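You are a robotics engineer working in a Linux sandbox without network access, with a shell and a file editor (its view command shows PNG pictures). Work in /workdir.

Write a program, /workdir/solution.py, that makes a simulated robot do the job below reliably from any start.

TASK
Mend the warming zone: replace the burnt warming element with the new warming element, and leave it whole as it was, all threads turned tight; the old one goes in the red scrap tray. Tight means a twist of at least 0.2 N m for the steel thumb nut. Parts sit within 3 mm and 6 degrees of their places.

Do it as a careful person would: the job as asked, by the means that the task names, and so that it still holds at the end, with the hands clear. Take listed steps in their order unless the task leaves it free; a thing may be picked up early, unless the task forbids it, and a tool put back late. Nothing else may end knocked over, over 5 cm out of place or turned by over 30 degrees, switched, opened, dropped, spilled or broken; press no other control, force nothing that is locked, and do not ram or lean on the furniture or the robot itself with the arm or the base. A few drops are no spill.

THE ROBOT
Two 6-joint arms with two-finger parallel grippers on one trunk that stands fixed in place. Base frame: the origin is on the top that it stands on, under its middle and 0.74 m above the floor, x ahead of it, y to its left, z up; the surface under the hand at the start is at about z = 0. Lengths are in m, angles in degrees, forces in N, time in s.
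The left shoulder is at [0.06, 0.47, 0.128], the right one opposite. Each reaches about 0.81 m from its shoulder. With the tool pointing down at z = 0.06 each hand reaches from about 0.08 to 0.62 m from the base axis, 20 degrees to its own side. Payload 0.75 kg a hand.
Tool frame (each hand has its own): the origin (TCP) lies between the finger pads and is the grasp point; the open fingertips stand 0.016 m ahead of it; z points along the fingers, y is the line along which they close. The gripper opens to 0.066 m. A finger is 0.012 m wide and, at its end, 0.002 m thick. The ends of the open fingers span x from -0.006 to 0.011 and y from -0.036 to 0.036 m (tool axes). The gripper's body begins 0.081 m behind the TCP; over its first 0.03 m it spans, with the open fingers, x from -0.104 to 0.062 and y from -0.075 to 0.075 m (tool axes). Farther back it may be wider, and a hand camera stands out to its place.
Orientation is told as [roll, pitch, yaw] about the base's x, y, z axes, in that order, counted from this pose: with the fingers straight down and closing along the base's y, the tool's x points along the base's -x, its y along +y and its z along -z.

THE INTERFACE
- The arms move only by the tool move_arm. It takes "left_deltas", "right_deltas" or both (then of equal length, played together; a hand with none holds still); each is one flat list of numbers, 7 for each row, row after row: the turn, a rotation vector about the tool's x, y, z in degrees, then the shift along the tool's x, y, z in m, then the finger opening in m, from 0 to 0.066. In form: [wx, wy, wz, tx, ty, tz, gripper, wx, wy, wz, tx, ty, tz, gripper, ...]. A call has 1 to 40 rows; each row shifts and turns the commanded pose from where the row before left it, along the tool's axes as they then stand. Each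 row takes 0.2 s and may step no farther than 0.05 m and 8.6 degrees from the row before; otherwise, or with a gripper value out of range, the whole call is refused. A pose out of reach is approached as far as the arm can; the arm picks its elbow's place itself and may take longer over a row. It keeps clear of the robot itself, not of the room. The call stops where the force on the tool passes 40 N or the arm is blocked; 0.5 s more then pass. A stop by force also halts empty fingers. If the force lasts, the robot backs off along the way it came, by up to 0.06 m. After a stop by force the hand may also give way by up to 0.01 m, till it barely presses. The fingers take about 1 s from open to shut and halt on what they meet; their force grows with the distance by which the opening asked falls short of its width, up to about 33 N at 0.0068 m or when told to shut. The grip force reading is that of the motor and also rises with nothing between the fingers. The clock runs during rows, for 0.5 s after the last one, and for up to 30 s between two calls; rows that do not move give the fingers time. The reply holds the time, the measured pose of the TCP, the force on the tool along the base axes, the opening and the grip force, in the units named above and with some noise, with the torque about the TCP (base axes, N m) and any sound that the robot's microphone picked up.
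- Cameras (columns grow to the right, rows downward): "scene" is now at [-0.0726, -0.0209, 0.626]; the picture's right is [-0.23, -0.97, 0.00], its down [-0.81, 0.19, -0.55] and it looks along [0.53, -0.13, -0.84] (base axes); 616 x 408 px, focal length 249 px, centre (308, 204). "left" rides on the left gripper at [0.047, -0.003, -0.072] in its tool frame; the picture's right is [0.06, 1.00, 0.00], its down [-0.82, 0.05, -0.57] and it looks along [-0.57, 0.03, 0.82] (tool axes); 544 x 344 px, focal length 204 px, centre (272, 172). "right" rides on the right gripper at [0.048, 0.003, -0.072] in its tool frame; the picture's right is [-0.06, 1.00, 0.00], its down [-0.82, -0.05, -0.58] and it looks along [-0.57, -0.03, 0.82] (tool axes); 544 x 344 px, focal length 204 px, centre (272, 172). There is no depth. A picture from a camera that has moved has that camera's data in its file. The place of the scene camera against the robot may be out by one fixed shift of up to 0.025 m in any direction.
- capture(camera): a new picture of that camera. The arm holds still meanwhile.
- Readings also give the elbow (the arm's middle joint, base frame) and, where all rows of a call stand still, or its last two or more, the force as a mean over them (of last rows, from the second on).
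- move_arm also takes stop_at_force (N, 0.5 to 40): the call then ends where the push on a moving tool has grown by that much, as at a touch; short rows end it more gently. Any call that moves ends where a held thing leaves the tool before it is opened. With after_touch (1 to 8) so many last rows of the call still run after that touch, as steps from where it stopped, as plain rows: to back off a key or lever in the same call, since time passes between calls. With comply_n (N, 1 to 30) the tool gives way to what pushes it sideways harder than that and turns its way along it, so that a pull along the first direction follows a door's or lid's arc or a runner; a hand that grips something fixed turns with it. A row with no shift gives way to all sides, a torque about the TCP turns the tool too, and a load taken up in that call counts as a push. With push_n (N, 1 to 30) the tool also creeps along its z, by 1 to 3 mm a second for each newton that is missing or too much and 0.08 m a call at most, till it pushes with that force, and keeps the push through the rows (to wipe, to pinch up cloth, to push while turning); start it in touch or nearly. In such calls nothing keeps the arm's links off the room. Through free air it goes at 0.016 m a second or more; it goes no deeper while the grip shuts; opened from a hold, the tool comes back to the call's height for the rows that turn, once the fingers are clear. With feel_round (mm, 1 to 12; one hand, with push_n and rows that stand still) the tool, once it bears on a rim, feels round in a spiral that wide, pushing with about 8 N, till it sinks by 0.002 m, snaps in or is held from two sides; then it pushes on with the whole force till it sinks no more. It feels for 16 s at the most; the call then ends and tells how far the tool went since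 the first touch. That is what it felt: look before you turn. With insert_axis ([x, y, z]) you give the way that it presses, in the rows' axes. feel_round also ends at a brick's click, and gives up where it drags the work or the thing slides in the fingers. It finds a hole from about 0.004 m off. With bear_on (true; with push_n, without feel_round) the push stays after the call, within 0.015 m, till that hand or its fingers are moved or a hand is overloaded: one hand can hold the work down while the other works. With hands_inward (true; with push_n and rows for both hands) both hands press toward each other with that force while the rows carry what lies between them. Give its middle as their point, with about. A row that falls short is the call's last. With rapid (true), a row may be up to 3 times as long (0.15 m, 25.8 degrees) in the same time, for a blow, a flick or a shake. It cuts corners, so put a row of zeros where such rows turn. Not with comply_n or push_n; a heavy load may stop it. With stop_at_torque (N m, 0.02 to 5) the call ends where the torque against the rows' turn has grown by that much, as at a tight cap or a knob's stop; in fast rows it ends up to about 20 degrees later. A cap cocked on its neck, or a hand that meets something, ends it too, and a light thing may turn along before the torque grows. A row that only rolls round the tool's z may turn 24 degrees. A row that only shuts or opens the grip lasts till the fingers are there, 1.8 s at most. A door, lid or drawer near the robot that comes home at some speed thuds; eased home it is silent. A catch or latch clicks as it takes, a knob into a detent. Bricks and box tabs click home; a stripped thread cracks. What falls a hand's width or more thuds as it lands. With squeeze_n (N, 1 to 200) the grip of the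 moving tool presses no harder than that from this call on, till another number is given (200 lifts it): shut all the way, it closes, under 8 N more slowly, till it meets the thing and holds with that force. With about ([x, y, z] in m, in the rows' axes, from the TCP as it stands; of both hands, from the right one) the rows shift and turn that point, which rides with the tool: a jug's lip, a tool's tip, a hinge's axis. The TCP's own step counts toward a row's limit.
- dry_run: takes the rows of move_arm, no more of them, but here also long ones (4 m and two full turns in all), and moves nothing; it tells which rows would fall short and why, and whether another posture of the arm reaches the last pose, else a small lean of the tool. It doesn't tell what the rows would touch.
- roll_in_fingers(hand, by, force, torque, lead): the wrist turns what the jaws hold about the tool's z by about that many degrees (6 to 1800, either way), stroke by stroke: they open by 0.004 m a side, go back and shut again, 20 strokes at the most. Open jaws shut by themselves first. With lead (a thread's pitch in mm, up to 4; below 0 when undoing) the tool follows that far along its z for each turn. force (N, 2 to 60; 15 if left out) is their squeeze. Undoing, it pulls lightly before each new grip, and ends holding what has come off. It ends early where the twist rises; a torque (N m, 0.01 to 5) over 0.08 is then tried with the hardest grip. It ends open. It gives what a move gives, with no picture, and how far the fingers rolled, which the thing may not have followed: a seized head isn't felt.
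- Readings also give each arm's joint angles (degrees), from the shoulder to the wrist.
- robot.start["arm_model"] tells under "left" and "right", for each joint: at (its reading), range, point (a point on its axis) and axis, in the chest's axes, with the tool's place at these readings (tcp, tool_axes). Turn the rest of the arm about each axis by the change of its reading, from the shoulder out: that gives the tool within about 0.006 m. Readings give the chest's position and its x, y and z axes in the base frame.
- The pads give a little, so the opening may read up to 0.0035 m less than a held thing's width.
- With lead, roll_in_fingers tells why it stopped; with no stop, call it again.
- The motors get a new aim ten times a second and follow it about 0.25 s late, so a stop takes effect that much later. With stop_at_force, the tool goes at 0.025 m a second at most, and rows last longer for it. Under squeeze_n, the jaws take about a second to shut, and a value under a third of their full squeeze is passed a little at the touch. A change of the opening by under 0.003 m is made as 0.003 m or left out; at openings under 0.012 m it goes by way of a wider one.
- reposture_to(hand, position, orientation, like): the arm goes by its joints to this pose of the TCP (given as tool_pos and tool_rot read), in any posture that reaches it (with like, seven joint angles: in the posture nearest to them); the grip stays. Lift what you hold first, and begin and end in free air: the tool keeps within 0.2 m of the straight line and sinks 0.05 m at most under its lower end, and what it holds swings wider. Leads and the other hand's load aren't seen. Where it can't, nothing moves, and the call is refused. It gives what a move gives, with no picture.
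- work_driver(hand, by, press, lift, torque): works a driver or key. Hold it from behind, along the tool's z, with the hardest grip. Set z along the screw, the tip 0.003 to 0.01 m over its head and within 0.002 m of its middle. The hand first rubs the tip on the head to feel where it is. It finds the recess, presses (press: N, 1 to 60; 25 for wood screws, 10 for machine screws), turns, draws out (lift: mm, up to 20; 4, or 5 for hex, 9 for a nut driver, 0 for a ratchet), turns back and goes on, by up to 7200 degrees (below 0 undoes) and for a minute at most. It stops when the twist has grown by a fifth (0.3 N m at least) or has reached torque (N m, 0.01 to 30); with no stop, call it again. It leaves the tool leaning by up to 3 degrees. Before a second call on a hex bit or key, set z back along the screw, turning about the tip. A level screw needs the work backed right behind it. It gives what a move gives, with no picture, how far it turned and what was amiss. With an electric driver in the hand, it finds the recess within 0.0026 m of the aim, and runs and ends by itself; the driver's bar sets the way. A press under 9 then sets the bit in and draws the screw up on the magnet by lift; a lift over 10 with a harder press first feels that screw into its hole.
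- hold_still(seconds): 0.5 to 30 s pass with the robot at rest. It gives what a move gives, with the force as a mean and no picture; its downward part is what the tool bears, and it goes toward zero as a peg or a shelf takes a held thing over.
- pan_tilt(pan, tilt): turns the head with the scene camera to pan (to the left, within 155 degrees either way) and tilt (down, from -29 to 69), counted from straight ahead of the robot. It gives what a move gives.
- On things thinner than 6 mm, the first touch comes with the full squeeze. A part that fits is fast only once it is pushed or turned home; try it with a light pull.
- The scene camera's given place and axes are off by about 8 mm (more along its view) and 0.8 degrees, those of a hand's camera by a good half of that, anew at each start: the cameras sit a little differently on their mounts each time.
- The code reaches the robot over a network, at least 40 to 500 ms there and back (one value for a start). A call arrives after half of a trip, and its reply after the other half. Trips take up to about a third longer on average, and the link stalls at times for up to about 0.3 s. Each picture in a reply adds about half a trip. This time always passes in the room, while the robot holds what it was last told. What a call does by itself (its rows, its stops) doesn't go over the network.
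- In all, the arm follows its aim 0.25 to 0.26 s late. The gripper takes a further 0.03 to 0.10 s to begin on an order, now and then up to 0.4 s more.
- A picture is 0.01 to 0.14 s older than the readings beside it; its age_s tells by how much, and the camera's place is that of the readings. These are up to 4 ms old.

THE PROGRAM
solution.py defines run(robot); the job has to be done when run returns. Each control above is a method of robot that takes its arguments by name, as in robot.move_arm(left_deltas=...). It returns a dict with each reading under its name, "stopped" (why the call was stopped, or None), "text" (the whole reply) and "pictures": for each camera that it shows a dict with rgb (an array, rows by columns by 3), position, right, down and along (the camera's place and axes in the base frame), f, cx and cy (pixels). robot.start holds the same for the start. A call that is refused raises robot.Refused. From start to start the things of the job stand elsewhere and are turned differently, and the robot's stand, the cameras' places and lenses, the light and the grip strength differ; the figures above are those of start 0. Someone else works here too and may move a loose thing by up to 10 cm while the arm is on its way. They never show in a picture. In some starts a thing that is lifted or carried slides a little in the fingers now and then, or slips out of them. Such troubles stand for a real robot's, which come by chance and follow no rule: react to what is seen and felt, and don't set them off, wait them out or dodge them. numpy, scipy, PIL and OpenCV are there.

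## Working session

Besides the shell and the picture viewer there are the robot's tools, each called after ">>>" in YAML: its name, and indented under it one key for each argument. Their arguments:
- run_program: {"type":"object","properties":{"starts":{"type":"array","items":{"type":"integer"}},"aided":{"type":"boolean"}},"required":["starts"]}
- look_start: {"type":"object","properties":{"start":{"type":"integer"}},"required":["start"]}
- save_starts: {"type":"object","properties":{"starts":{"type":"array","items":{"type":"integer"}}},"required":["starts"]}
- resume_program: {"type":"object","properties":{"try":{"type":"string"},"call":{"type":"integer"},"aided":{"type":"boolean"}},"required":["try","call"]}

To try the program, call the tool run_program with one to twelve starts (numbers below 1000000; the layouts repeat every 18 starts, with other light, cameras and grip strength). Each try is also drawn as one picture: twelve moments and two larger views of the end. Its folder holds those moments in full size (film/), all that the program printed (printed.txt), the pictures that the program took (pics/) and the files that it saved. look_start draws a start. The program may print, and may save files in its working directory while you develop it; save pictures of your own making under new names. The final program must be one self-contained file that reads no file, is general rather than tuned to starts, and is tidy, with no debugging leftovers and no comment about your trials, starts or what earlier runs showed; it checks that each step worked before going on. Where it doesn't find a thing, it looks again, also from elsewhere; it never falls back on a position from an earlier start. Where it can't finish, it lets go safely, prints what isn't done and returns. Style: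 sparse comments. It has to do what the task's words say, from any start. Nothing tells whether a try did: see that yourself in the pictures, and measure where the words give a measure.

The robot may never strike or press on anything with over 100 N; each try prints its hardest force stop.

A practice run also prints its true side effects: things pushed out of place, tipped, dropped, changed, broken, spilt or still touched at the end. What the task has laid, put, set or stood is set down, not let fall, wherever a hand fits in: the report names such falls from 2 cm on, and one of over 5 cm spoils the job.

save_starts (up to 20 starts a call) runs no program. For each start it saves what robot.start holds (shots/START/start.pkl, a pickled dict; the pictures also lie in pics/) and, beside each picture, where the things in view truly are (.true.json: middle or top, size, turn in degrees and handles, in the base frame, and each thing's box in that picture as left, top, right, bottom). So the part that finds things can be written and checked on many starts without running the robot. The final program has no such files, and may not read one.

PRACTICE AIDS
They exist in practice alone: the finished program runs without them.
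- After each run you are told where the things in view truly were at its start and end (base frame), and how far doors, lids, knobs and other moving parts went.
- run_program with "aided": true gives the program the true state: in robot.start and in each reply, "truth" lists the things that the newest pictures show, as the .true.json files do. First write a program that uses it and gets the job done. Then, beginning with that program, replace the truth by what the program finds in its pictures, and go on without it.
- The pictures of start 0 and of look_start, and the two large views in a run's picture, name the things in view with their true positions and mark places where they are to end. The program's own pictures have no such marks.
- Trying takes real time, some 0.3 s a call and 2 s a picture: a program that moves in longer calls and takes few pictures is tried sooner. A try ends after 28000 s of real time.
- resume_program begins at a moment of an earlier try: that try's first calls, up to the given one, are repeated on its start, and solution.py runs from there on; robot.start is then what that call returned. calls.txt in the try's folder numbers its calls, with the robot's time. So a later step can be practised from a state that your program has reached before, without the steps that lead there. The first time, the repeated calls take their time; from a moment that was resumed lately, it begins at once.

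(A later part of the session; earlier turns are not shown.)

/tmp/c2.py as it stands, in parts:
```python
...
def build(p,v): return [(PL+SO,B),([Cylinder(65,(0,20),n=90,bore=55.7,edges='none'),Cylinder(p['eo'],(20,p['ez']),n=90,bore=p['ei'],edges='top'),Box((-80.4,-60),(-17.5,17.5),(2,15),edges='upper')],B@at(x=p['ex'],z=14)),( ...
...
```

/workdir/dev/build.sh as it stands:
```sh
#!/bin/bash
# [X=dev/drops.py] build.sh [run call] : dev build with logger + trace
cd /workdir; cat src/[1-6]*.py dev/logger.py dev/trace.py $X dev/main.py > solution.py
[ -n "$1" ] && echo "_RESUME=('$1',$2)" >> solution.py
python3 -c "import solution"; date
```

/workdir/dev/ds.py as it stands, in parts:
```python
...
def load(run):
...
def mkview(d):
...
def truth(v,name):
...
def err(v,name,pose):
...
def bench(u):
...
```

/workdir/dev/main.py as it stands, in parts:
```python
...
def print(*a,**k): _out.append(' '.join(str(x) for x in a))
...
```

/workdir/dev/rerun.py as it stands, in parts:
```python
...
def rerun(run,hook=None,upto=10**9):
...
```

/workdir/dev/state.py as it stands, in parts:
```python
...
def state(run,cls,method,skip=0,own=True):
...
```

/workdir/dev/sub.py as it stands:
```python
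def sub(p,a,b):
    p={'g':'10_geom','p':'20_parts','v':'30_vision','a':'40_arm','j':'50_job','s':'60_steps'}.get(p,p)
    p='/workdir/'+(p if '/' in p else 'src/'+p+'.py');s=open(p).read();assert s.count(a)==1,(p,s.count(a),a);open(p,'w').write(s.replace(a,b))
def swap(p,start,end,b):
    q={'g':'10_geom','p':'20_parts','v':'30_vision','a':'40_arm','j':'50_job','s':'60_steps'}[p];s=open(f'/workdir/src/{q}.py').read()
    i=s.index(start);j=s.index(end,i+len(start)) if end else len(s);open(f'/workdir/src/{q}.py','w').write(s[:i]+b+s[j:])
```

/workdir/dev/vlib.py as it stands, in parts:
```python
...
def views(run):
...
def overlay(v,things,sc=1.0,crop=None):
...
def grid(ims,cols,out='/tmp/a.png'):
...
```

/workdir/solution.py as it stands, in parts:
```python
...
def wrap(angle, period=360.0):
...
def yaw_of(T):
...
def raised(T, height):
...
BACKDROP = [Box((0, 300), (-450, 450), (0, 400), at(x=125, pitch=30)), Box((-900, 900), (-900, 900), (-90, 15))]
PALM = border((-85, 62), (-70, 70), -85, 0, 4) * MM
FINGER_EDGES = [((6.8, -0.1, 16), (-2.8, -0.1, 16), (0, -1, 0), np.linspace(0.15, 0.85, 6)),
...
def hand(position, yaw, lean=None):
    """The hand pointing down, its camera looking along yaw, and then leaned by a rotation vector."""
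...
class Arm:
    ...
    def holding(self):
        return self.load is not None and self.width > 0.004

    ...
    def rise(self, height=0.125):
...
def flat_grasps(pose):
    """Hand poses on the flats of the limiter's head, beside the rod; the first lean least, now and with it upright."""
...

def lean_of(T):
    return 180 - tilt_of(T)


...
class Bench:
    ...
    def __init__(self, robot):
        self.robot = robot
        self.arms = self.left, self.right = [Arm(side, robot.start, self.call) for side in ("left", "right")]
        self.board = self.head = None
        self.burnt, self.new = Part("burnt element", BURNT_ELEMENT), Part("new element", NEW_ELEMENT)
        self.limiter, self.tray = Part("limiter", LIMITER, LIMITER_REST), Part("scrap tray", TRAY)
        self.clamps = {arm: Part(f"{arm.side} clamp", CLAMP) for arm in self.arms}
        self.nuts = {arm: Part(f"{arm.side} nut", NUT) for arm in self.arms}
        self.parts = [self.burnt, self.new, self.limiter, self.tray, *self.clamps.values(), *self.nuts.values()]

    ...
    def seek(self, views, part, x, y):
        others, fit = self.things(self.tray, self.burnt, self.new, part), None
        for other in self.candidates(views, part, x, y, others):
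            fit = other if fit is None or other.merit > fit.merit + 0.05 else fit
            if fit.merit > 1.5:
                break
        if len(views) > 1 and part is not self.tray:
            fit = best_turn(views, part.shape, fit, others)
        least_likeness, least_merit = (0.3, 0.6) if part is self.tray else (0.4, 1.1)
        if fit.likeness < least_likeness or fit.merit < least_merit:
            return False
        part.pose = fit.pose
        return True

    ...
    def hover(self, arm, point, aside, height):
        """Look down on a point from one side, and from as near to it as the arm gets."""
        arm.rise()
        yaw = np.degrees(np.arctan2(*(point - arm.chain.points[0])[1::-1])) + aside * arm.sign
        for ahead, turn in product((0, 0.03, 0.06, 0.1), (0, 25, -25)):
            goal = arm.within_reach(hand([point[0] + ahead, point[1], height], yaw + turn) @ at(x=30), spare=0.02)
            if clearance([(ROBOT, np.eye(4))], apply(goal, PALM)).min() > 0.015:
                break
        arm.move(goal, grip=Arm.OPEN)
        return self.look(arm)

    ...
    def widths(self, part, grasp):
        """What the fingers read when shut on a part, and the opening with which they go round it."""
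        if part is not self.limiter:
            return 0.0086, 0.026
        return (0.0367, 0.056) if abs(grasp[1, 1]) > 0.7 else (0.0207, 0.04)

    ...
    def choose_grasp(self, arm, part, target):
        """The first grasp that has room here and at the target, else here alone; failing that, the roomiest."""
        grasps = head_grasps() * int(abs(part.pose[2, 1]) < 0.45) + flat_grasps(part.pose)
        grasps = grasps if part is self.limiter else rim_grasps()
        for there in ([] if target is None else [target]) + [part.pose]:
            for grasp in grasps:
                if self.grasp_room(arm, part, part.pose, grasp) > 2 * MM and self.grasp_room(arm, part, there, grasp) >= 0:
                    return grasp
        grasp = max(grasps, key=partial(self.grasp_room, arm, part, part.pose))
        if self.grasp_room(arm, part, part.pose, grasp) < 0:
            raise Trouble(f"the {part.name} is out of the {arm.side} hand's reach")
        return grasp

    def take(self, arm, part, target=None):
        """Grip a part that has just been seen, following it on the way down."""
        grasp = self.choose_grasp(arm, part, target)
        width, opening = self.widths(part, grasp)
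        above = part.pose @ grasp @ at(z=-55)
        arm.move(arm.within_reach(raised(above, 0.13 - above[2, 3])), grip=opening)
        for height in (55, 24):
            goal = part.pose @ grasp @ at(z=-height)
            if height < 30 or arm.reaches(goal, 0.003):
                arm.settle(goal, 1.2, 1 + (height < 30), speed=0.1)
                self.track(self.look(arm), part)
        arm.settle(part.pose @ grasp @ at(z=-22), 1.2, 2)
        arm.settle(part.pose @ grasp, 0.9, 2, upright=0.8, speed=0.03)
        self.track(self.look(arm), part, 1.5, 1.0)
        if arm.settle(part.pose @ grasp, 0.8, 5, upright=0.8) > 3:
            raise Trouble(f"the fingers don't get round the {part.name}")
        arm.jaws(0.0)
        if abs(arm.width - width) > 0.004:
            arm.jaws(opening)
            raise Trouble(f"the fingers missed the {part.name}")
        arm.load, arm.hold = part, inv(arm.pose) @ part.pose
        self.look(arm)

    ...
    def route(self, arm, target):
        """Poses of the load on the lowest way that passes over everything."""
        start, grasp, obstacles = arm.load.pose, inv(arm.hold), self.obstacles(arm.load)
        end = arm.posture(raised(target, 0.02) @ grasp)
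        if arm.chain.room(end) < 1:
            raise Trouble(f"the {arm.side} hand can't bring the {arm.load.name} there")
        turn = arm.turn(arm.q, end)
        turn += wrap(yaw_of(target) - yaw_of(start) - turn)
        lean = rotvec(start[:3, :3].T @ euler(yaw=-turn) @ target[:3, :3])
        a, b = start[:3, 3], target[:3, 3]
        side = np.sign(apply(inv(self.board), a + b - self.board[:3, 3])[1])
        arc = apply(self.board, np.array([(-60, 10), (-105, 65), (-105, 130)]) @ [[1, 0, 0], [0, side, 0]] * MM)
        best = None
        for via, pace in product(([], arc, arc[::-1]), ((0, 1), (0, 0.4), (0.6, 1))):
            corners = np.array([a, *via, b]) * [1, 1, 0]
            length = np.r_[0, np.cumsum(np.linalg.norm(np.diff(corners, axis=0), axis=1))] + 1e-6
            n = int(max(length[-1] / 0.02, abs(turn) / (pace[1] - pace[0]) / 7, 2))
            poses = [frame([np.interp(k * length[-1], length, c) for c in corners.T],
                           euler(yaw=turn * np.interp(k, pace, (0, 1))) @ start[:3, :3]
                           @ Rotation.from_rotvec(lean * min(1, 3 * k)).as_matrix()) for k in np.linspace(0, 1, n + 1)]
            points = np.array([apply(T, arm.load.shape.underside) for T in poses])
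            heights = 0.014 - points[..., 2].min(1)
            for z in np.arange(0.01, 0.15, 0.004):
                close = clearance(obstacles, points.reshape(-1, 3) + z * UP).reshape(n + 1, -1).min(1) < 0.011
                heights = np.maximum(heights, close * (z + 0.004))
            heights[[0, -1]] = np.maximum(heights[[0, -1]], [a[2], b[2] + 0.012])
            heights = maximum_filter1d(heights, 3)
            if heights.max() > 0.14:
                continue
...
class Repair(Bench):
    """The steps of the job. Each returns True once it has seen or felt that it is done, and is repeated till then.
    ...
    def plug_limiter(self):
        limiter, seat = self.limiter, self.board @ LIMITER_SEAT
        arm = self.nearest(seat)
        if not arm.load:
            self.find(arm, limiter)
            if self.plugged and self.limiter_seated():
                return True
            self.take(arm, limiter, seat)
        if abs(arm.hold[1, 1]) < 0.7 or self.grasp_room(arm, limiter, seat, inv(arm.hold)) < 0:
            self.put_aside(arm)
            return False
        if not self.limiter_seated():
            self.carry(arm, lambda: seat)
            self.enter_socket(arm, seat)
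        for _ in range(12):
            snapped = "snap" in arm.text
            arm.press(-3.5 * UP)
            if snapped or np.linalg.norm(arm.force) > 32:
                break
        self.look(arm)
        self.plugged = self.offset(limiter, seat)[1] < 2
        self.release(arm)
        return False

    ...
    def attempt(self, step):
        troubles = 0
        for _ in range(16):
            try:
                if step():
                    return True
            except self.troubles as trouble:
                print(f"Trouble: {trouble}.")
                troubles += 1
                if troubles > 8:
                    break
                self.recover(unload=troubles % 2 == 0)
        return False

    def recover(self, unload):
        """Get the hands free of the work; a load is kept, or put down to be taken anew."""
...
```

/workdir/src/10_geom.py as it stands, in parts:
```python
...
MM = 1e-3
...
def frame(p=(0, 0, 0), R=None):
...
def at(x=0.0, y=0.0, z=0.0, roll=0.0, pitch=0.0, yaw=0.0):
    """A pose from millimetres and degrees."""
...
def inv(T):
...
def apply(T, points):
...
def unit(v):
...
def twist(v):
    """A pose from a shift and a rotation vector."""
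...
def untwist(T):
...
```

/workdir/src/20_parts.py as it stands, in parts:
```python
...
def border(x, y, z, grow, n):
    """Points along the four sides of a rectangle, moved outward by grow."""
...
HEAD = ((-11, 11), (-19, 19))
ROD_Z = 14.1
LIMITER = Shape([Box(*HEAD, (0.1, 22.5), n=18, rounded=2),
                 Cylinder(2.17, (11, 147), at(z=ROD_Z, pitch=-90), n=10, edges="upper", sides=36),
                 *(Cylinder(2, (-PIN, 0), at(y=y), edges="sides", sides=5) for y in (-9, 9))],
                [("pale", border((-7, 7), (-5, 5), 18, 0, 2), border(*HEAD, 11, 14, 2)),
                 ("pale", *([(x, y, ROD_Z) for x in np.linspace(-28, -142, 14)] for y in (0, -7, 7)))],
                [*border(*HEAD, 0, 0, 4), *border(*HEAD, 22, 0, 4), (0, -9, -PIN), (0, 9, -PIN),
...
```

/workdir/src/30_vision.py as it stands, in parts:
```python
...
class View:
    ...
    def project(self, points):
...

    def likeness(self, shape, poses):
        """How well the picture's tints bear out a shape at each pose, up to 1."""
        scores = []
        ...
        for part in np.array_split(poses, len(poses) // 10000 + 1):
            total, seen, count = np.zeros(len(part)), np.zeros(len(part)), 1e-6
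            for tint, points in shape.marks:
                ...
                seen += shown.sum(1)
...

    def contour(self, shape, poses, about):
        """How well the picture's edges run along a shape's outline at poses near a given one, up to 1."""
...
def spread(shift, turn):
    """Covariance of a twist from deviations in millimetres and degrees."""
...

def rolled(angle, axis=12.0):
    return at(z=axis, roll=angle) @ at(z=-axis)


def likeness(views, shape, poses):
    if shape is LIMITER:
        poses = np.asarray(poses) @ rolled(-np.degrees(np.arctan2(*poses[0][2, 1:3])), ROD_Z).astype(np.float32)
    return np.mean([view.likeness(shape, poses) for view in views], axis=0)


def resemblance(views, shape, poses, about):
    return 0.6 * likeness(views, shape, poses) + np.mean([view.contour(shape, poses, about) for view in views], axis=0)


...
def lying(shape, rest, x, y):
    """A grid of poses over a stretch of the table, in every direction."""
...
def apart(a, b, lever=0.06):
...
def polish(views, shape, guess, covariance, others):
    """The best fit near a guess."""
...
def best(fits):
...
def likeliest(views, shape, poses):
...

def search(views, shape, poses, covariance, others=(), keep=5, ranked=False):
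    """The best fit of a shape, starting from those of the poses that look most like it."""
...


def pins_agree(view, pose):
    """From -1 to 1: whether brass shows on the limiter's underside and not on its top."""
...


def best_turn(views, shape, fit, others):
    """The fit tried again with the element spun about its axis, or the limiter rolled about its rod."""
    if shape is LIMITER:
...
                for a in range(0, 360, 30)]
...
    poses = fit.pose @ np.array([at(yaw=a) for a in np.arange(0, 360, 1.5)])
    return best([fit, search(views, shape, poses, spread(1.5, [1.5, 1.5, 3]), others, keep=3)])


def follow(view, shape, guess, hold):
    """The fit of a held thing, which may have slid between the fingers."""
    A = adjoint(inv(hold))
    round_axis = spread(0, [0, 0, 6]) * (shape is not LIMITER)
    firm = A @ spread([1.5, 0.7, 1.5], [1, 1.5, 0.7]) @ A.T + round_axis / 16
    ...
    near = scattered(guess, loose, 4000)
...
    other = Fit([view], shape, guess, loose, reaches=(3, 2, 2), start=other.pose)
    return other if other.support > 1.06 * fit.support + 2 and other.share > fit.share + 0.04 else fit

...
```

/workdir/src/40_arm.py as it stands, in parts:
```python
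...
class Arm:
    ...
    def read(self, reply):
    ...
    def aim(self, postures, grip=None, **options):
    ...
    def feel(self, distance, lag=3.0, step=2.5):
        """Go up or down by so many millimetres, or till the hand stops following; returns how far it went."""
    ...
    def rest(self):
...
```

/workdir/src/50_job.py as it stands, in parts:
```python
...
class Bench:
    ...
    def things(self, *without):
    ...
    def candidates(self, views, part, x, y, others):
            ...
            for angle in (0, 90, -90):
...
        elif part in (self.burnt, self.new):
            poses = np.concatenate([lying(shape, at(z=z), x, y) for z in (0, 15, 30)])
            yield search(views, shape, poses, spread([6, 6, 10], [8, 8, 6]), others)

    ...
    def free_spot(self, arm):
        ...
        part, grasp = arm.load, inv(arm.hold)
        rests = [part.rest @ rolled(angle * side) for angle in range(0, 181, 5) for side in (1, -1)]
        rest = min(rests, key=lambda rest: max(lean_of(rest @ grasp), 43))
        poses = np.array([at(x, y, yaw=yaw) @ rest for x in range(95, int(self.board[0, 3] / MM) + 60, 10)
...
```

View /tmp/a.png

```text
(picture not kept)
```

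```bash
cd /workdir; export OMP_NUM_THREADS=1 OPENBLAS_NUM_THREADS=1; cat > dev/feels.py <<'E'
# for each downward insertion feel: lead before, joint change and sideways drift in the first steps
import sys,numpy as np;sys.path.insert(0,'/workdir/dev')
from rerun import rerun
import os;os.chdir('/tmp');np.set_printoptions(suppress=True,precision=2,linewidth=200)
for run in sys.argv[1:]:
    out=[];run,_,upto=run.partition(':')
    def hook(G):
        A=G['Arm'];feel,aim=A.feel,A.aim;cur=[]
        def f(s,d,**k):
            if d>-10 or d==-22: return feel(s,d,**k)
            cur[:]=[(s.reading,s.q,s.lead-s.bias,s.force)];r=feel(s,d,**k);c=cur[:];cur.clear()
            out.append('%s %d %s lead %s F %s | dq1 %s | drift %s'%(run[1:3]+run[9:],s.robot.n,s.load.name[:3],np.degrees(c[0][2])[:5],c[0][3][:2],np.degrees(c[1][1]-c[0][1])[:5],' '.join('%.1f'%(np.linalg.norm((x[0]-c[0][0])[:2,3])*1e3) for x in c[1:4])));return r
        def a(s,*x,**k):
            aim(s,*x,**k)
            if cur: cur.append((s.reading,s.q,s.lead-s.bias,s.force))
        A.feel,A.aim=f,a
    rerun(run,hook,int(upto or 10**9));print('\n'.join(out),flush=True)
E
(python3 dev/feels.py 019_start13:560 016_start1 016_start2 016_start3 016_start4 > /tmp/f1 & python3 dev/feels.py 016_start6 017_start5 017_start9 017_start10 017_start11 018_start14 018_start16 >/tmp/f2; wait) 2>&1 | grep -v Stop; cat /tmp/f1 /tmp/f2
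```

```text
1913 406 new lead [-0.11  1.02 -0.42  0.12  0.18] F [-2.4  6.1] | dq1 [-0.23  0.14  0.31  0.17 -0.78] | drift 1.6 1.5 1.2
1913 425 new lead [-0.05  0.96 -0.41  0.12 -0.22] F [0.2 1.8] | dq1 [-0.05 -0.02  0.53  0.26 -0.  ] | drift 2.9 2.7
1913 441 new lead [ 0.   -1.07  0.34  0.12 -0.22] F [ 1.9 -4.1] | dq1 [ 0.    0.03  0.09  0.1  -0.68] | drift 1.8 2.2 1.8
1913 461 new lead [-0.05  1.08 -0.42 -0.12  0.15] F [1.1 0. ] | dq1 [ 0.03  0.15  0.1   0.18 -0.21] | drift 0.8 0.9 0.8
1913 481 new lead [-0.01  0.96  0.42 -0.12 -0.22] F [ 0.8 -1. ] | dq1 [ 0.02 -0.05  0.16 -0.03 -0.33] | drift 0.3 1.2 1.2
1913 556 new lead [-0.08  1.08  0.4  -0.12  0.07] F [-2.3  5.4] | dq1 [-0.01  0.25  0.06  0.09 -0.73] | drift 1.9 2.9 3.5
161 298 new lead [ 0.1  -1.08  0.42  0.13 -0.22] F [ 3.8 -5.9] | dq1 [ 0.01  0.07  0.03 -0.   -0.11] | drift 0.1 0.9 1.2
161 344 lim lead [-0.05  0.99  0.09  0.12 -0.22] F [ 0.2 -0.6] | dq1 [ 0.01  0.11  0.3   0.01 -0.27] | drift 0.4 0.1 0.2
162 308 new lead [ 0.14  0.97 -0.34  0.12  0.22] F [-3.5  5.7] | dq1 [ 0.    0.04  0.79  0.17 -1.15] | drift 0.6 0.8 0.6
162 365 lim lead [ 0.12 -1.26  0.42 -0.12 -0.22] F [6.3 8.9] | dq1 [ 0.03 -0.01  0.21 -0.01 -0.34] | drift 0.5 0.8 0.8
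163 305 new lead [ 0.07 -1.07  0.41  0.12 -0.22] F [ 2.1 -2.4] | dq1 [-0.02  0.23  0.18 -0.06 -0.27] | drift 0.5 0.6 0.4
163 352 lim lead [ 0.01 -1.15 -0.15 -0.12  0.15] F [ 1.4 -1.6] | dq1 [-0.02  0.01  0.66  0.16 -0.41] | drift 1.4 1.4 1.4
164 294 new lead [-0.07 -0.96  0.42  0.12  0.22] F [ 1.3 -3.8] | dq1 [-0.01 -0.05  0.54 -0.04 -0.94] | drift 0.8 0.7 1.2
164 308 new lead [-0.06 -1.05  0.42  0.12 -0.22] F [ 3.8 -8.7] | dq1 [ 0.01 -0.02  0.35 -0.   -0.33] | drift 0.5 0.1 0.2
164 348 lim lead [-0.14 -1.39  0.4  -0.12 -0.19] F [6.1 6.8] | dq1 [-0.02  0.1   0.07 -0.07 -0.09] | drift 0.4 0.8 1.0
166 306 new lead [-0.12 -0.9  -0.31 -0.12  0.22] F [ 1.5 -4.4] | dq1 [ 0.    0.33  0.56 -0.18 -0.78] | drift 0.6 0.6 1.2
166 357 lim lead [ 0.02 -1.46  0.9   0.12 -0.27] F [4.1 6.3] | dq1 [-0.07  0.29  0.61 -0.22 -0.8 ] | drift 1.4 1.4 0.9
175 313 new lead [-0.06 -1.08  0.4   0.12 -0.22] F [ 1.7 -5.7] | dq1 [ 0.01 -0.04  0.28  0.1  -0.44] | drift 0.4 0.6 0.7
175 367 lim lead [-0.11 -1.02 -0.42 -0.12 -0.22] F [2.7 3.1] | dq1 [-0.05 -0.09  1.01  0.01 -1.15] | drift 0.5 0.4 0.7
179 311 new lead [ 0.04 -1.06  0.42  0.12 -0.22] F [ 1.  -1.6] | dq1 [ 0.02  0.01  0.06 -0.   -0.56] | drift 1.6 1.7 1.4
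179 361 lim lead [ 0.13 -1.08  0.19 -0.07  0.22] F [ 5.8 -8.4] | dq1 [-0.04  0.01  0.17 -0.14 -0.15] | drift 0.8 0.8 1.3
1710 307 new lead [-0.08 -0.84  0.34  0.12 -0.19] F [ 1.4 -4.1] | dq1 [ 0.02  0.03 -0.01 -0.04 -0.25] | drift 0.9 0.9 0.9
1710 330 new lead [-0.02 -0.7   0.42  0.12 -0.22] F [ 2.4 -6.3] | dq1 [-0.02  0.02  0.35 -0.06 -0.58] | drift 0.3 0.3 0.3
1710 380 lim lead [-0.09 -1.12  0.42  0.12  0.22] F [ 5.1 -6.4] | dq1 [-0.03  0.6  -0.44  0.05  0.12] | drift 0.7 0.9 0.8
1711 297 new lead [-0.06 -1.08  0.25  0.12 -0.22] F [ 1.7 -1.7] | dq1 [-0.02  0.04  0.03 -0.05 -0.16] | drift 0.4 0.4 0.4
1711 353 lim lead [-0.06 -1.57  0.52 -0.12  0.22] F [ 4.8 -6.5] | dq1 [-0.05  0.06  0.29  0.04 -0.58] | drift 0.9 0.8 0.3
1814 426 new lead [-0.01 -0.85  0.15 -0.12 -0.22] F [ 0.9 -2.6] | dq1 [ 0.01  0.22  0.06 -0.16 -0.54] | drift 1.3 1.6 1.0
1814 537 lim lead [ 0.05 -1.03  0.39 -0.12 -0.22] F [ 1.1 -1.3] | dq1 [-0.01  0.43  0.01 -0.06 -0.22] | drift 0.4 1.3 1.3
1816 445 new lead [ 0.09 -0.93  0.42  0.12 -0.22] F [ 3.4 -5.1] | dq1 [-0.01 -0.    0.68  0.11 -0.93] | drift 0.7 1.3 0.6
```

```bash
cd /workdir; cat > /tmp/e.py <<'E'
exec(open('/workdir/dev/sub.py').read())
# marks of the limiter face the camera
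sub('p','''                [("pale", border((-7, 7), (-5, 5), 18, 0, 2), border(*HEAD, 11, 14, 2)),
                 ("pale", *([(x, y, ROD_Z) for x in np.linspace(-28, -142, 14)] for y in (0, -7, 7)))],''',
'''                [("pale", border((-7, 7), (-5, 5), 0, 0, 3), border(*HEAD, 0, 14, 3)),
                 ("pale", *([(x, y, 0) for x in np.linspace(-28, -142, 14)] for y in (0, -7, 7)))],''')
swap('v','def rolled(angle, axis','def resemblance','''def likeness(views, shape, poses):
    return np.mean([view.likeness(shape, poses) for view in views], axis=0)


''')
sub('v','def pins_agree(','''def rolled(angle, axis=12.0):
    return at(z=axis, roll=angle) @ at(z=-axis)


def pins_agree(''')
sub('v','''    def likeness(self, shape, poses):''','''    def facing_rod(self, poses):
        """Frames on the limiter's rod that face the camera; its marks are set out in these."""
        poses = np.array(poses, np.float32)
        rod, origin = poses[:, :3, 0], poses[:, :3, 3] + ROD_Z * MM * poses[:, :3, 2]
        across = unit(np.cross(self.eye - origin, rod))
        poses[:, :3] = np.stack([rod, across, np.cross(rod, across), origin], -1)
        return poses

    def likeness(self, shape, poses):''')
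sub('v','''            total, seen, count = np.zeros''','''            part = self.facing_rod(part) if shape is LIMITER else part
            total, seen, count = np.zeros''')
swap('v','def best_turn(','def follow','''def best_turn(views, shape, fit, others):
    """The fit tried again with the limiter rolled about its rod, or the element tipped up and spun about its axis."""
    if shape is LIMITER:
        fits = [polish(views, shape, fit.pose @ rolled(a), spread(2.5, [12, 2.5, 2.5]), others)
                for a in range(0, 360, 30)]
        return max([fit, *fits], key=lambda fit: fit.merit + 0.15 * np.mean([pins_agree(v, fit.pose) for v in views]))
    tips = [at(yaw=a) @ at(x=60, pitch=12) @ at(x=-60, yaw=-a) for a in range(0, 360, 45)]
    fit = best([fit, *(polish(views, shape, fit.pose @ tip, spread(3, [4, 4, 2]), others) for tip in tips)])
    spun = likeliest(views, shape, fit.pose @ np.array([at(yaw=a) for a in np.arange(0, 360, 1.5)]))
    fits = [polish(views, shape, pose, spread(1.5, [1.5, 1.5, 3]), others) for pose in distinct(shape, spun, 3)]
    return max([fit, *fits], key=lambda fit: fit.merit + fit.likeness)


''')
swap('v','def search(','def rolled','''def distinct(shape, poses, keep):
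    """The first few poses that are well apart."""
    kept = []
    for pose in poses:
        pose = twist(untwist(pose.astype(float)))
        if all(apart(pose, other) > 1.8 * shape.cell for other in kept):
            kept.append(pose)
        if len(kept) == keep:
            break
    return kept


def search(views, shape, poses, covariance, others=(), keep=5):
    """The best fit of a shape, starting from those of the poses that look most like it."""
    starts = distinct(shape, likeliest(views, shape, poses), keep)
    return best(polish(views, shape, pose, covariance, others) for pose in starts)


''')
sub('v','''    near = near[np.argsort(-view.contour(shape, near, guess))[:600]]
    other = search([view], shape, near, loose / 4, keep=4, ranked=True)
''','''    near = distinct(shape, near[np.argsort(-view.contour(shape, near, guess))[:600]], 4)
    other = best(polish([view], shape, pose, loose / 4, ()) for pose in near)
''')
sub('j','''                yield search(views, shape, poses @ rolled(angle, ROD_Z), spread(5, [10, 4, 4]), others, keep=12)
''','''                yield search(views, shape, poses @ rolled(angle, ROD_Z), spread(5, [10, 4, 4]), others, keep=12)
            for z in (11, 25, 35, 45):
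                yield search(views, shape, lying(shape, at(z=z, pitch=90), x, y), spread(4, [10, 2, 2]), others, keep=12)
''')
E
python3 /tmp/e.py;export OMP_NUM_THREADS=1 OPENBLAS_NUM_THREADS=1; time python3 dev/tseek.py element 2 > /tmp/o; wc -l /tmp/o;  grep "NO\|\*" /tmp/o; sort -k4 /tmp/o | head -8
cat > /tmp/t.py <<'E'
exec(open('/workdir/dev/ds.py').read())
ims=[]
for run,c in (('019_start17',484),('019_start17',490),('019_start18',430),('019_start18',440)):
    V,U=load(run);u=[u for u in U if u['fn']=='seek' and u['calls'][-1]==c][0]
    s=bench(u);part=s.by[u['part']];views=[mkview(V[c]) for c in u['calls']];v=views[-1];others=s.things(s.tray,s.burnt,s.new,part)
    def show(f): e=err(v,part.name,f.pose);print('%.2f (%.2f+%.2f w%.2f)'%(f.merit,f.share,f.likeness,f.weakest),e[0].round(1),np.round(e[1:],1))
    t=truth(v,'limiter');c0=apply(inv(v.W),t['centre']);print(run,c,c0,u['args'])
    g=best(polish(views,LIMITER,frame(c0)@at(yaw=a,pitch=90)@at(68,0,-7),spread(3,[10,2,2]),others) for a in range(0,360,20));show(g)
    for z in (11,25,35,45): show(search(views,LIMITER,lying(LIMITER,at(z=z,pitch=90),*u['args']),spread(4,[10,2,2]),others,keep=12))
    ims+=[overlay(w,[(LIMITER.solids,g.pose)],2,tuple(np.r_[w.project(c0)-100,w.project(c0)+100])) for w in views]
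grid(ims,4)
E
python3 /tmp/t.py
```

```text
68 /tmp/o
18_12 [383, 385] NO 1.35(0.84+0.29 w0.82) *651mm y  38 t  1/0 2.4s
19_19 [284, 286]  1.28(0.66+0.60 w0.42)    1mm y  -1 t  5/4 2.1s
19_19 [297, 299]  1.28(0.67+0.59 w0.48)    1mm y  -0 t  5/4 1.9s
19_19 [323, 325]  1.29(0.67+0.59 w0.44)    1mm y  -0 t  5/4 2.0s
19_19 [310, 312]  1.29(0.67+0.60 w0.47)    1mm y  -1 t  5/4 2.0s
19_19 [250, 252]  1.35(0.70+0.61 w0.62)    1mm y   1 t  1/0 2.2s
18_14 [265, 267]  1.39(0.72+0.63 w0.64)    1mm y   0 t  1/0 2.2s
18_14 [298, 300]  1.40(0.73+0.64 w0.71)    1mm y   1 t  1/0 2.2s
18_15 [253, 255]  1.41(0.74+0.63 w0.70)    0mm y   0 t  1/0 2.2s
019_start17 484 [0.46802186 0.1235238  0.079     ] (array([0.28665403, 0.54665403]), array([-0.02260372,  0.23739628]))
1.24 (0.76+0.28 w0.66) [-1.  -0.3 -1.4] [-48.5  88.7  90. ]
1.24 (0.77+0.29 w0.66) [-1.1 -0.3 -1.3] [-48.1  88.7  90. ]
1.14 (0.68+0.33 w0.46) [-140.7  -53.1   16.2] [-82.3  86.8  90. ]
1.14 (0.58+0.54 w0.27) [-129.2  -54.    30.5] [-91.7  93.4  90. ]
1.09 (0.57+0.50 w0.28) [-136.7  -45.1   32.4] [-90.5  86.2  90. ]
019_start17 490 [0.46802186 0.1235238  0.079     ] (array([0.3796548, 0.6396548]), array([0.01076907, 0.27076907]))
1.37 (0.86+0.28 w0.55) [ 1.2 -0.  -1.7] [57.3 89.9 90. ]
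0.81 (0.39+0.44 w0.25) [-34.  -15.    9.1] [-16.8  89.2  90. ]
0.84 (0.42+0.44 w0.34) [-34.3 -15.   24.6] [-25.1  89.4  90. ]
0.86 (0.43+0.43 w0.36) [-34.3 -15.   25.2] [-27.9  89.5  90. ]
0.81 (0.41+0.39 w0.31) [-35.3 -14.7  34.2] [ 5.3 88.1 90. ]
019_start18 430 [0.35946106 0.10954049 0.093     ] (array([0.21287137, 0.47287137]), array([-0.02217997,  0.23782003]))
1.43 (0.87+0.36 w0.81) [ 0.4 -0.  -0.4] [-5.5 89.6 90. ]
1.43 (0.87+0.36 w0.80) [ 0.4 -0.  -0.4] [-5.3 89.6 90. ]
1.44 (0.87+0.36 w0.81) [ 0.4 -0.1 -0.4] [-4.4 89.6 90. ]
1.43 (0.87+0.36 w0.81) [ 0.3 -0.1 -0.3] [-5.5 89.6 90. ]
1.13 (0.60+0.49 w0.27) [13.1 -0.7  3.5] [153.   87.8  90. ]
019_start18 440 [0.35946106 0.10954049 0.093     ] (array([0.23464755, 0.49464755]), array([-0.02024577,  0.23975423]))
1.33 (0.85+0.23 w0.79) [ 0.4  0.1 -0.5] [-34.3  89.8  90. ]
1.17 (0.68+0.36 w0.32) [12.3  0.2 -1.7] [-177.2   87.7   90. ]
1.21 (0.75+0.28 w0.56) [ 0.7  2.2 -1. ] [-89.3  89.9  90. ]
0.93 (0.43+0.55 w0.30) [-52.   -8.6  10. ] [-38.   92.4  90. ]
0.95 (0.52+0.38 w0.18) [-58.5   2.   24.6] [-7.9 89.7 90. ]
real	0m53.654s
user	1m42.249s
sys	0m0.606s
```

View /tmp/a.png

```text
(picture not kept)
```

```bash
cd /workdir; cat dev/logger.py; cat > /tmp/e.py <<'E'
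exec(open('/workdir/dev/sub.py').read())
sub('p','PALM = border((-85, 62), (-70, 70), -85, 0, 4) * MM','PALM = np.r_[border((-85, 62), (-70, 70), -85, 0, 7), border((-27, 26), (-55, 55), -48, 0, 5)] * MM')
sub('a','self.width > 0.004','self.width > 0.0012')
sub('j','''def lean_of(T):''','''def rod_grasps():
    """Hand poses on the limiter's rod: square to it, or near its tip where it points upward."""
    return [rolled(side * angle, ROD_Z) @ at(x=x, z=ROD_Z, pitch=-lean) @ hand([0, 0, 0.01], yaw) @ at(x=-1)
            for x, lean in ((-35, 0), (-80, 0), (-130, 60), (-130, 75))
            for angle in range(0, 181, 30)[:1 if lean else None] for side in (1, -1) for yaw in (0, 180)]


def lean_of(T):''')
sub('j','''        return (0.0367, 0.056) if''','''        if grasp[0, 3] < -0.025:
            return 0.003, 0.026
        return (0.0367, 0.056) if''')
sub('j','''+ flat_grasps(part.pose)
''','''+ flat_grasps(part.pose) + rod_grasps()
''')
sub('j','raised(above, 0.13 - above[2, 3])','raised(above, max(0.13 - above[2, 3], 0))')
sub('j','''        turn += wrap(yaw_of(target) - yaw_of(start) - turn)
''','''        *_, sine, cosine = Rotation.from_matrix(target[:3, :3] @ start[:3, :3].T).as_quat()
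        turn += wrap(2 * np.degrees(np.arctan2(sine, cosine)) - turn)
''')
sub('j','''abs(turn) / (pace[1] - pace[0]) / 7, 2))''','''abs(turn) / (pace[1] - pace[0]) / 7, 16 * np.linalg.norm(lean), 2))''')
sub('j','''        best = None
        for via''','''        body = np.r_[arm.load.shape.underside, apply(grasp, PALM)]
        best = None
        for via''')
sub('j','apply(T, arm.load.shape.underside) for T in poses','apply(T, body) for T in poses')
sub('j','''        least_likeness, least_merit = (0.3, 0.6) if part is self.tray else (0.4, 1.1)
        if fit.likeness < least_likeness or fit.merit < least_merit:
''','''        bars = {self.tray: (0.3, 0.6, 0.0), self.limiter: (0.2, 1.15, 0.45)}.get(part, (0.4, 1.1, 0.0))
        if np.less((fit.likeness, fit.merit, fit.weakest), bars).any():
''')
sub('j','''        self.board = self.head = None
''','''        self.board = self.head = None
        self.setbacks = 0
''')
sub('j','''        arm.rise()
        yaw = np.degrees''','''        arm.rise()
        aside += (0, 30, -30)[self.setbacks // 2 % 3]
        yaw = np.degrees''')
sub('s','''        troubles = 0
        for _ in range(16):''','''        self.setbacks = 0
        for _ in range(20):''')
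sub('s','''                troubles += 1
                if troubles > 8:
                    break
                self.recover(unload=troubles % 2 == 0)''','''                self.setbacks += 1
                if self.setbacks > 9:
                    break
                self.recover(unload=self.setbacks % 2 == 0)''')
sub('s','if abs(arm.hold[1, 1]) < 0.7 or self.grasp_room','if arm.width < 0.03 or self.grasp_room')
E
python3 /tmp/e.py
cat > dev/freeze.py <<'E'
# freeze.py RUN CALL -> data/state_RUN_CALL.st : job state at that call (replayed with the run's own code)
import sys,pickle,os;sys.path.insert(0,'/workdir/dev')
from rerun import rerun
os.chdir('/tmp')
for a in sys.argv[1:]:
    run,call=a.split(':');got={}
    def hook(G):
        old=G['Repair'].attempt
        def att(s,step): got['job']=s;got['n']=got.get('n',-1)+1;return old(s,step)
        G['Repair'].attempt=att
    rerun(run,hook,int(call));s=got['job']
    st=dict(start=s.robot.start,n=got['n'],job={k:getattr(s,k) for k in('board','head','plugged')},sides={k:getattr(s,k) and getattr(s,k).side for k in('fitter','scrapper')},poses=[p.pose for p in s.parts],
      arms=[dict(d={k:v for k,v in a.__dict__.items() if k not in('call','chain','drift','load')},load=a.load and a.load.name,room=a.chain.elbow_room,drift=a.drift.__dict__,backed=s.backed[a]) for a in s.arms])
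    pickle.dump(st,open(f'/workdir/data/state_{run}_{call}.st','wb'));print(run,call,s.robot.n,'step',got['n'])
E
cat > dev/thaw.py <<'E'
_init=Repair.__init__;_steps=Repair.steps
def _init2(s,robot):
    import pickle
    st=pickle.load(open(_STATE,'rb'));robot.start=st['start'];_init(s,robot);s.__dict__.update(st['job']);s._n=st['n']
    for k,v in st['sides'].items(): setattr(s,k,v and getattr(s,v))
    for p,T in zip(s.parts,st['poses']): p.pose=T
    for a,d in zip(s.arms,st['arms']):
        a.__dict__.update(d['d']);a.load=d['load'] and [p for p in s.parts if p.name==d['load']][0];a.chain.elbow_room=d['room'];a.drift.__dict__.update(d['drift']);s.backed[a]=d['backed']
Repair.__init__=_init2
Repair.steps=lambda s:list(_steps(s))[s._n:_UPTO]
E
cat > dev/thaw.sh <<'E'
#!/bin/bash
# thaw.sh RUN CALL [upto step] : dev build that starts from a frozen state
cd /workdir; X="dev/thaw.py $X" dev/build.sh; echo "_STATE='/workdir/data/state_$1_$2.st';_UPTO=${3:-8}" >> solution.py
E
chmod +x dev/thaw.sh; export OMP_NUM_THREADS=1 OPENBLAS_NUM_THREADS=1
grep -n "" runs/019_start17/calls.txt | sed -n '479,483p' | cut -c1-100
(python3 dev/freeze.py 019_start17:480 018_start13:214 018_start17:372 & python3 dev/freeze.py 019_start18:426 018_start15:485; wait) 2>&1 | grep -v Stop
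dev/thaw.sh 019_start18 426
```

```text
import pickle as _pk, cv2 as _cv
_RESUME=None
class Logged:
    def __init__(s,robot):
        s._r=robot;s.start=robot.start;s.Refused=robot.Refused;s.n=0;s._old=[]
        if _RESUME:
            old=[e for e in _pk.load(open(f'/workdir/runs/{_RESUME[0]}/log.pkl','rb')) if e[0]!='note'][:_RESUME[1]+1]
            for e in old:
                for v in e[2]['pictures'].values(): v['rgb']=_cv.imdecode(v['rgb'],1)
            s.start=old[0][2];s._old=old[1:]
        s.log=[('start',{},s._pack(s.start))]
    def _pack(s,r):
        r=dict(r);r['pictures']={k:{**v,'rgb':_cv.imencode('.png',v['rgb'])[1]} for k,v in r.get('pictures',{}).items()};return r
    def note(s,tag,data): s.log.append(('note',tag,data))
    def __getattr__(s,name):
        f=getattr(s._r,name)
        def g(**kw):
            s.n+=1
            if s._old:
                e=s._old.pop(0);assert e[0]==name,('replay differs',s.n,e[0],name);r=e[2]
                if not s._old: print('==== LIVE from',s.n)
            else: r=f(**kw)
            s.log.append((name,kw,{**s._pack(r),'call':s.n}));return r
        return g
    def save(s): _pk.dump(s.log,open('log.pkl','wb'))
main=run
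def run(robot):
    r=Logged(robot)
    try: main(r)
    finally: r.save()
479:479 635.1 s move_arm
480:480 636.5 s move_arm
481:481 639.8 s move_arm
482:482 639.9 s capture
483:483 643.6 s move_arm
019_start17 480 481 step 7
018_start13 214 215 step 4
018_start17 372 373 step 7
019_start18 426 427 step 7
018_start15 485 486 step 7
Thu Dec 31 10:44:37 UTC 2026
```

>>> resume_program:
  try: "019_start18"
  call: 426
  aided: true

```text
start 18: the program ran to its end; ended at 976 s after 123 calls; force stops 0; side effects: none; picture: runs/020_start18/film.png
truly, at the start (base frame, m): new warming element middle [0.197, 0.26, 0.015], turned -35.0 degrees; hold-down clamp middle [0.283, 0.097, 0.049], turned -90.0 degrees; hold-down clamp middle [0.283, -0.066, 0.049], turned 90.0 degrees; heat limiter middle [0.299, 0.015, 0.041], turned -90.0 degrees; steel thumb nut middle [0.283, 0.11, 0.062], turned -90.0 degrees; steel thumb nut middle [0.283, -0.08, 0.062], turned -90.0 degrees; burnt warming element middle [0.275, 0.015, 0.029], turned -90.0 degrees; red scrap tray top [0.304, -0.334, 0.004], turned -107.0 degrees; warming zone leaflet middle [0.524, 0.049, 0.133], turned -89.0 degrees; red scrap tray middle [0.304, -0.334, 0.015], turned -107.0 degrees
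truly, at the end (base frame, m): new warming element middle [0.275, 0.014, 0.029], turned -90.0 degrees; hold-down clamp middle [0.297, 0.109, 0.053], turned 0.0 degrees; hold-down clamp middle [0.296, -0.08, 0.053], turned -1.0 degrees; heat limiter middle [0.363, 0.095, 0.093], turned -88.0 degrees; steel thumb nut middle [0.283, 0.11, 0.067], turned 128.0 degrees; steel thumb nut middle [0.283, -0.08, 0.067], turned 136.0 degrees; burnt warming element middle [0.304, -0.344, 0.019], turned -63.0 degrees; red scrap tray top [0.305, -0.334, 0.004], turned -108.0 degrees; red scrap tray middle [0.305, -0.334, 0.015], turned -108.0 degrees; white burner switch middle [0.333, -0.559, 0.026], turned -84.0 degrees; white burner switch middle [0.238, -0.56, 0.026], turned -97.0 degrees; red pilot light middle [0.413, -0.613, 0.018], turned 90.0 degrees; brown burner switch middle [0.333, -0.645, 0.026], turned -93.0 degrees; warming zone leaflet middle [0.524, 0.049, 0.133], turned -89.0 degrees; lamp holder middle [0.413, -0.635, 0.01], turned -90.0 degrees; orange pilot light middle [0.413, -0.657, 0.018], turned 90.0 degrees
Trouble: there is no room to put the limiter down.
Trouble: there is no room to put the limiter down.
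Trouble: there is no room to put the limiter down.
Trouble: there is no room to put the limiter down.
Trouble: there is no room to put the limiter down.
Trouble: there is no room to put the limiter down.
Not done: plugging in the limiter.
```

```bash
cd /workdir; export OMP_NUM_THREADS=1 OPENBLAS_NUM_THREADS=1; head -20 runs/020_start18/trace.txt | cut -c1-130; cat > /tmp/t.py <<'E'
import sys,os;sys.path.insert(0,'/workdir/dev');os.chdir('/tmp')
from state import state
G,(s,a,k)=state('020_start18','Bench','free_spot');globals().update({k:v for k,v in G.items() if k not in('print','a','s')})
arm=a[0];part,grasp=arm.load,inv(arm.hold);print(lean_of(part.rest@grasp))
E
python3 /tmp/t.py
```

```text
0 STEP plug_limiter [] t 617.5
   4 seek 2 limiter 0.84+0.36 w0.78 err [ 0.6 -0.2 -0.4] yaw 1 tilt 90/90
   4 grasp left lean 75/15 0.003 room 0.056
   7 track limiter 0.94+0.46 w0.89 err [ 0.1  0.1 -1.2] yaw 68 tilt 90/90
   11 track limiter 0.94+0.46 w0.88 err [ 0.7  0.1 -2.3] yaw -32 tilt 90/90
   17 track limiter 0.91+0.53 w0.69 err [ 1.1  0.2 -3.1] yaw -129 tilt 90/90
   22 hold [ 0. -0. -0.  0.  0.  0.] err [ 1.  -0.3 -2.8] yaw -147 tilt 90/90
Trouble: there is no room to put the limiter down.
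Trouble: there is no room to put the limiter down.
   23 feel -160.5 -> -0.2 [ 3.4 -3.  13.1]
   30 seek 2 limiter 0.81+0.40 w0.74 err [-0.2  0.2 -0.8] yaw -18 tilt 90/90
   30 grasp left lean 75/15 0.003 room 0.056
   32 track limiter 0.94+0.42 w0.79 err [-0.1  0.1 -2.2] yaw 107 tilt 90/90
   35 track limiter 0.91+0.46 w0.61 err [ 0.4  0.1 -2.3] yaw -152 tilt 90/90
   39 track limiter 0.91+0.48 w0.78 err [ 0.4  0.  -2.2] yaw -152 tilt 90/90
   42 hold [-0. -0.  0.  0.  0.  0.] err [ 1.4  0.  -2.2] yaw -150 tilt 91/90
Trouble: there is no room to put the limiter down.
Trouble: there is no room to put the limiter down.
   44 feel -162.3 -> -0.3 [ 3.4 -2.9 15.1]
   51 seek 2 limiter 0.76+0.37 w0.70 err [-0.6  0.4  0.3] yaw -27 tilt 90/90
83.81502425974972
```

```bash
cd /workdir; python3 - <<'E'
exec(open('/workdir/dev/sub.py').read())
sub('j','''        rests = [part.rest @ rolled(angle * side) for angle in range(0, 181, 5) for side in (1, -1)]
''','''        rests = [part.rest @ tip for a in range(0, 181, 5) for tip in (rolled(a), rolled(-a), at(pitch=min(a, 50)))]
''')
E
dev/thaw.sh 019_start18 426
```

```text
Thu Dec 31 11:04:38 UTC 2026
```

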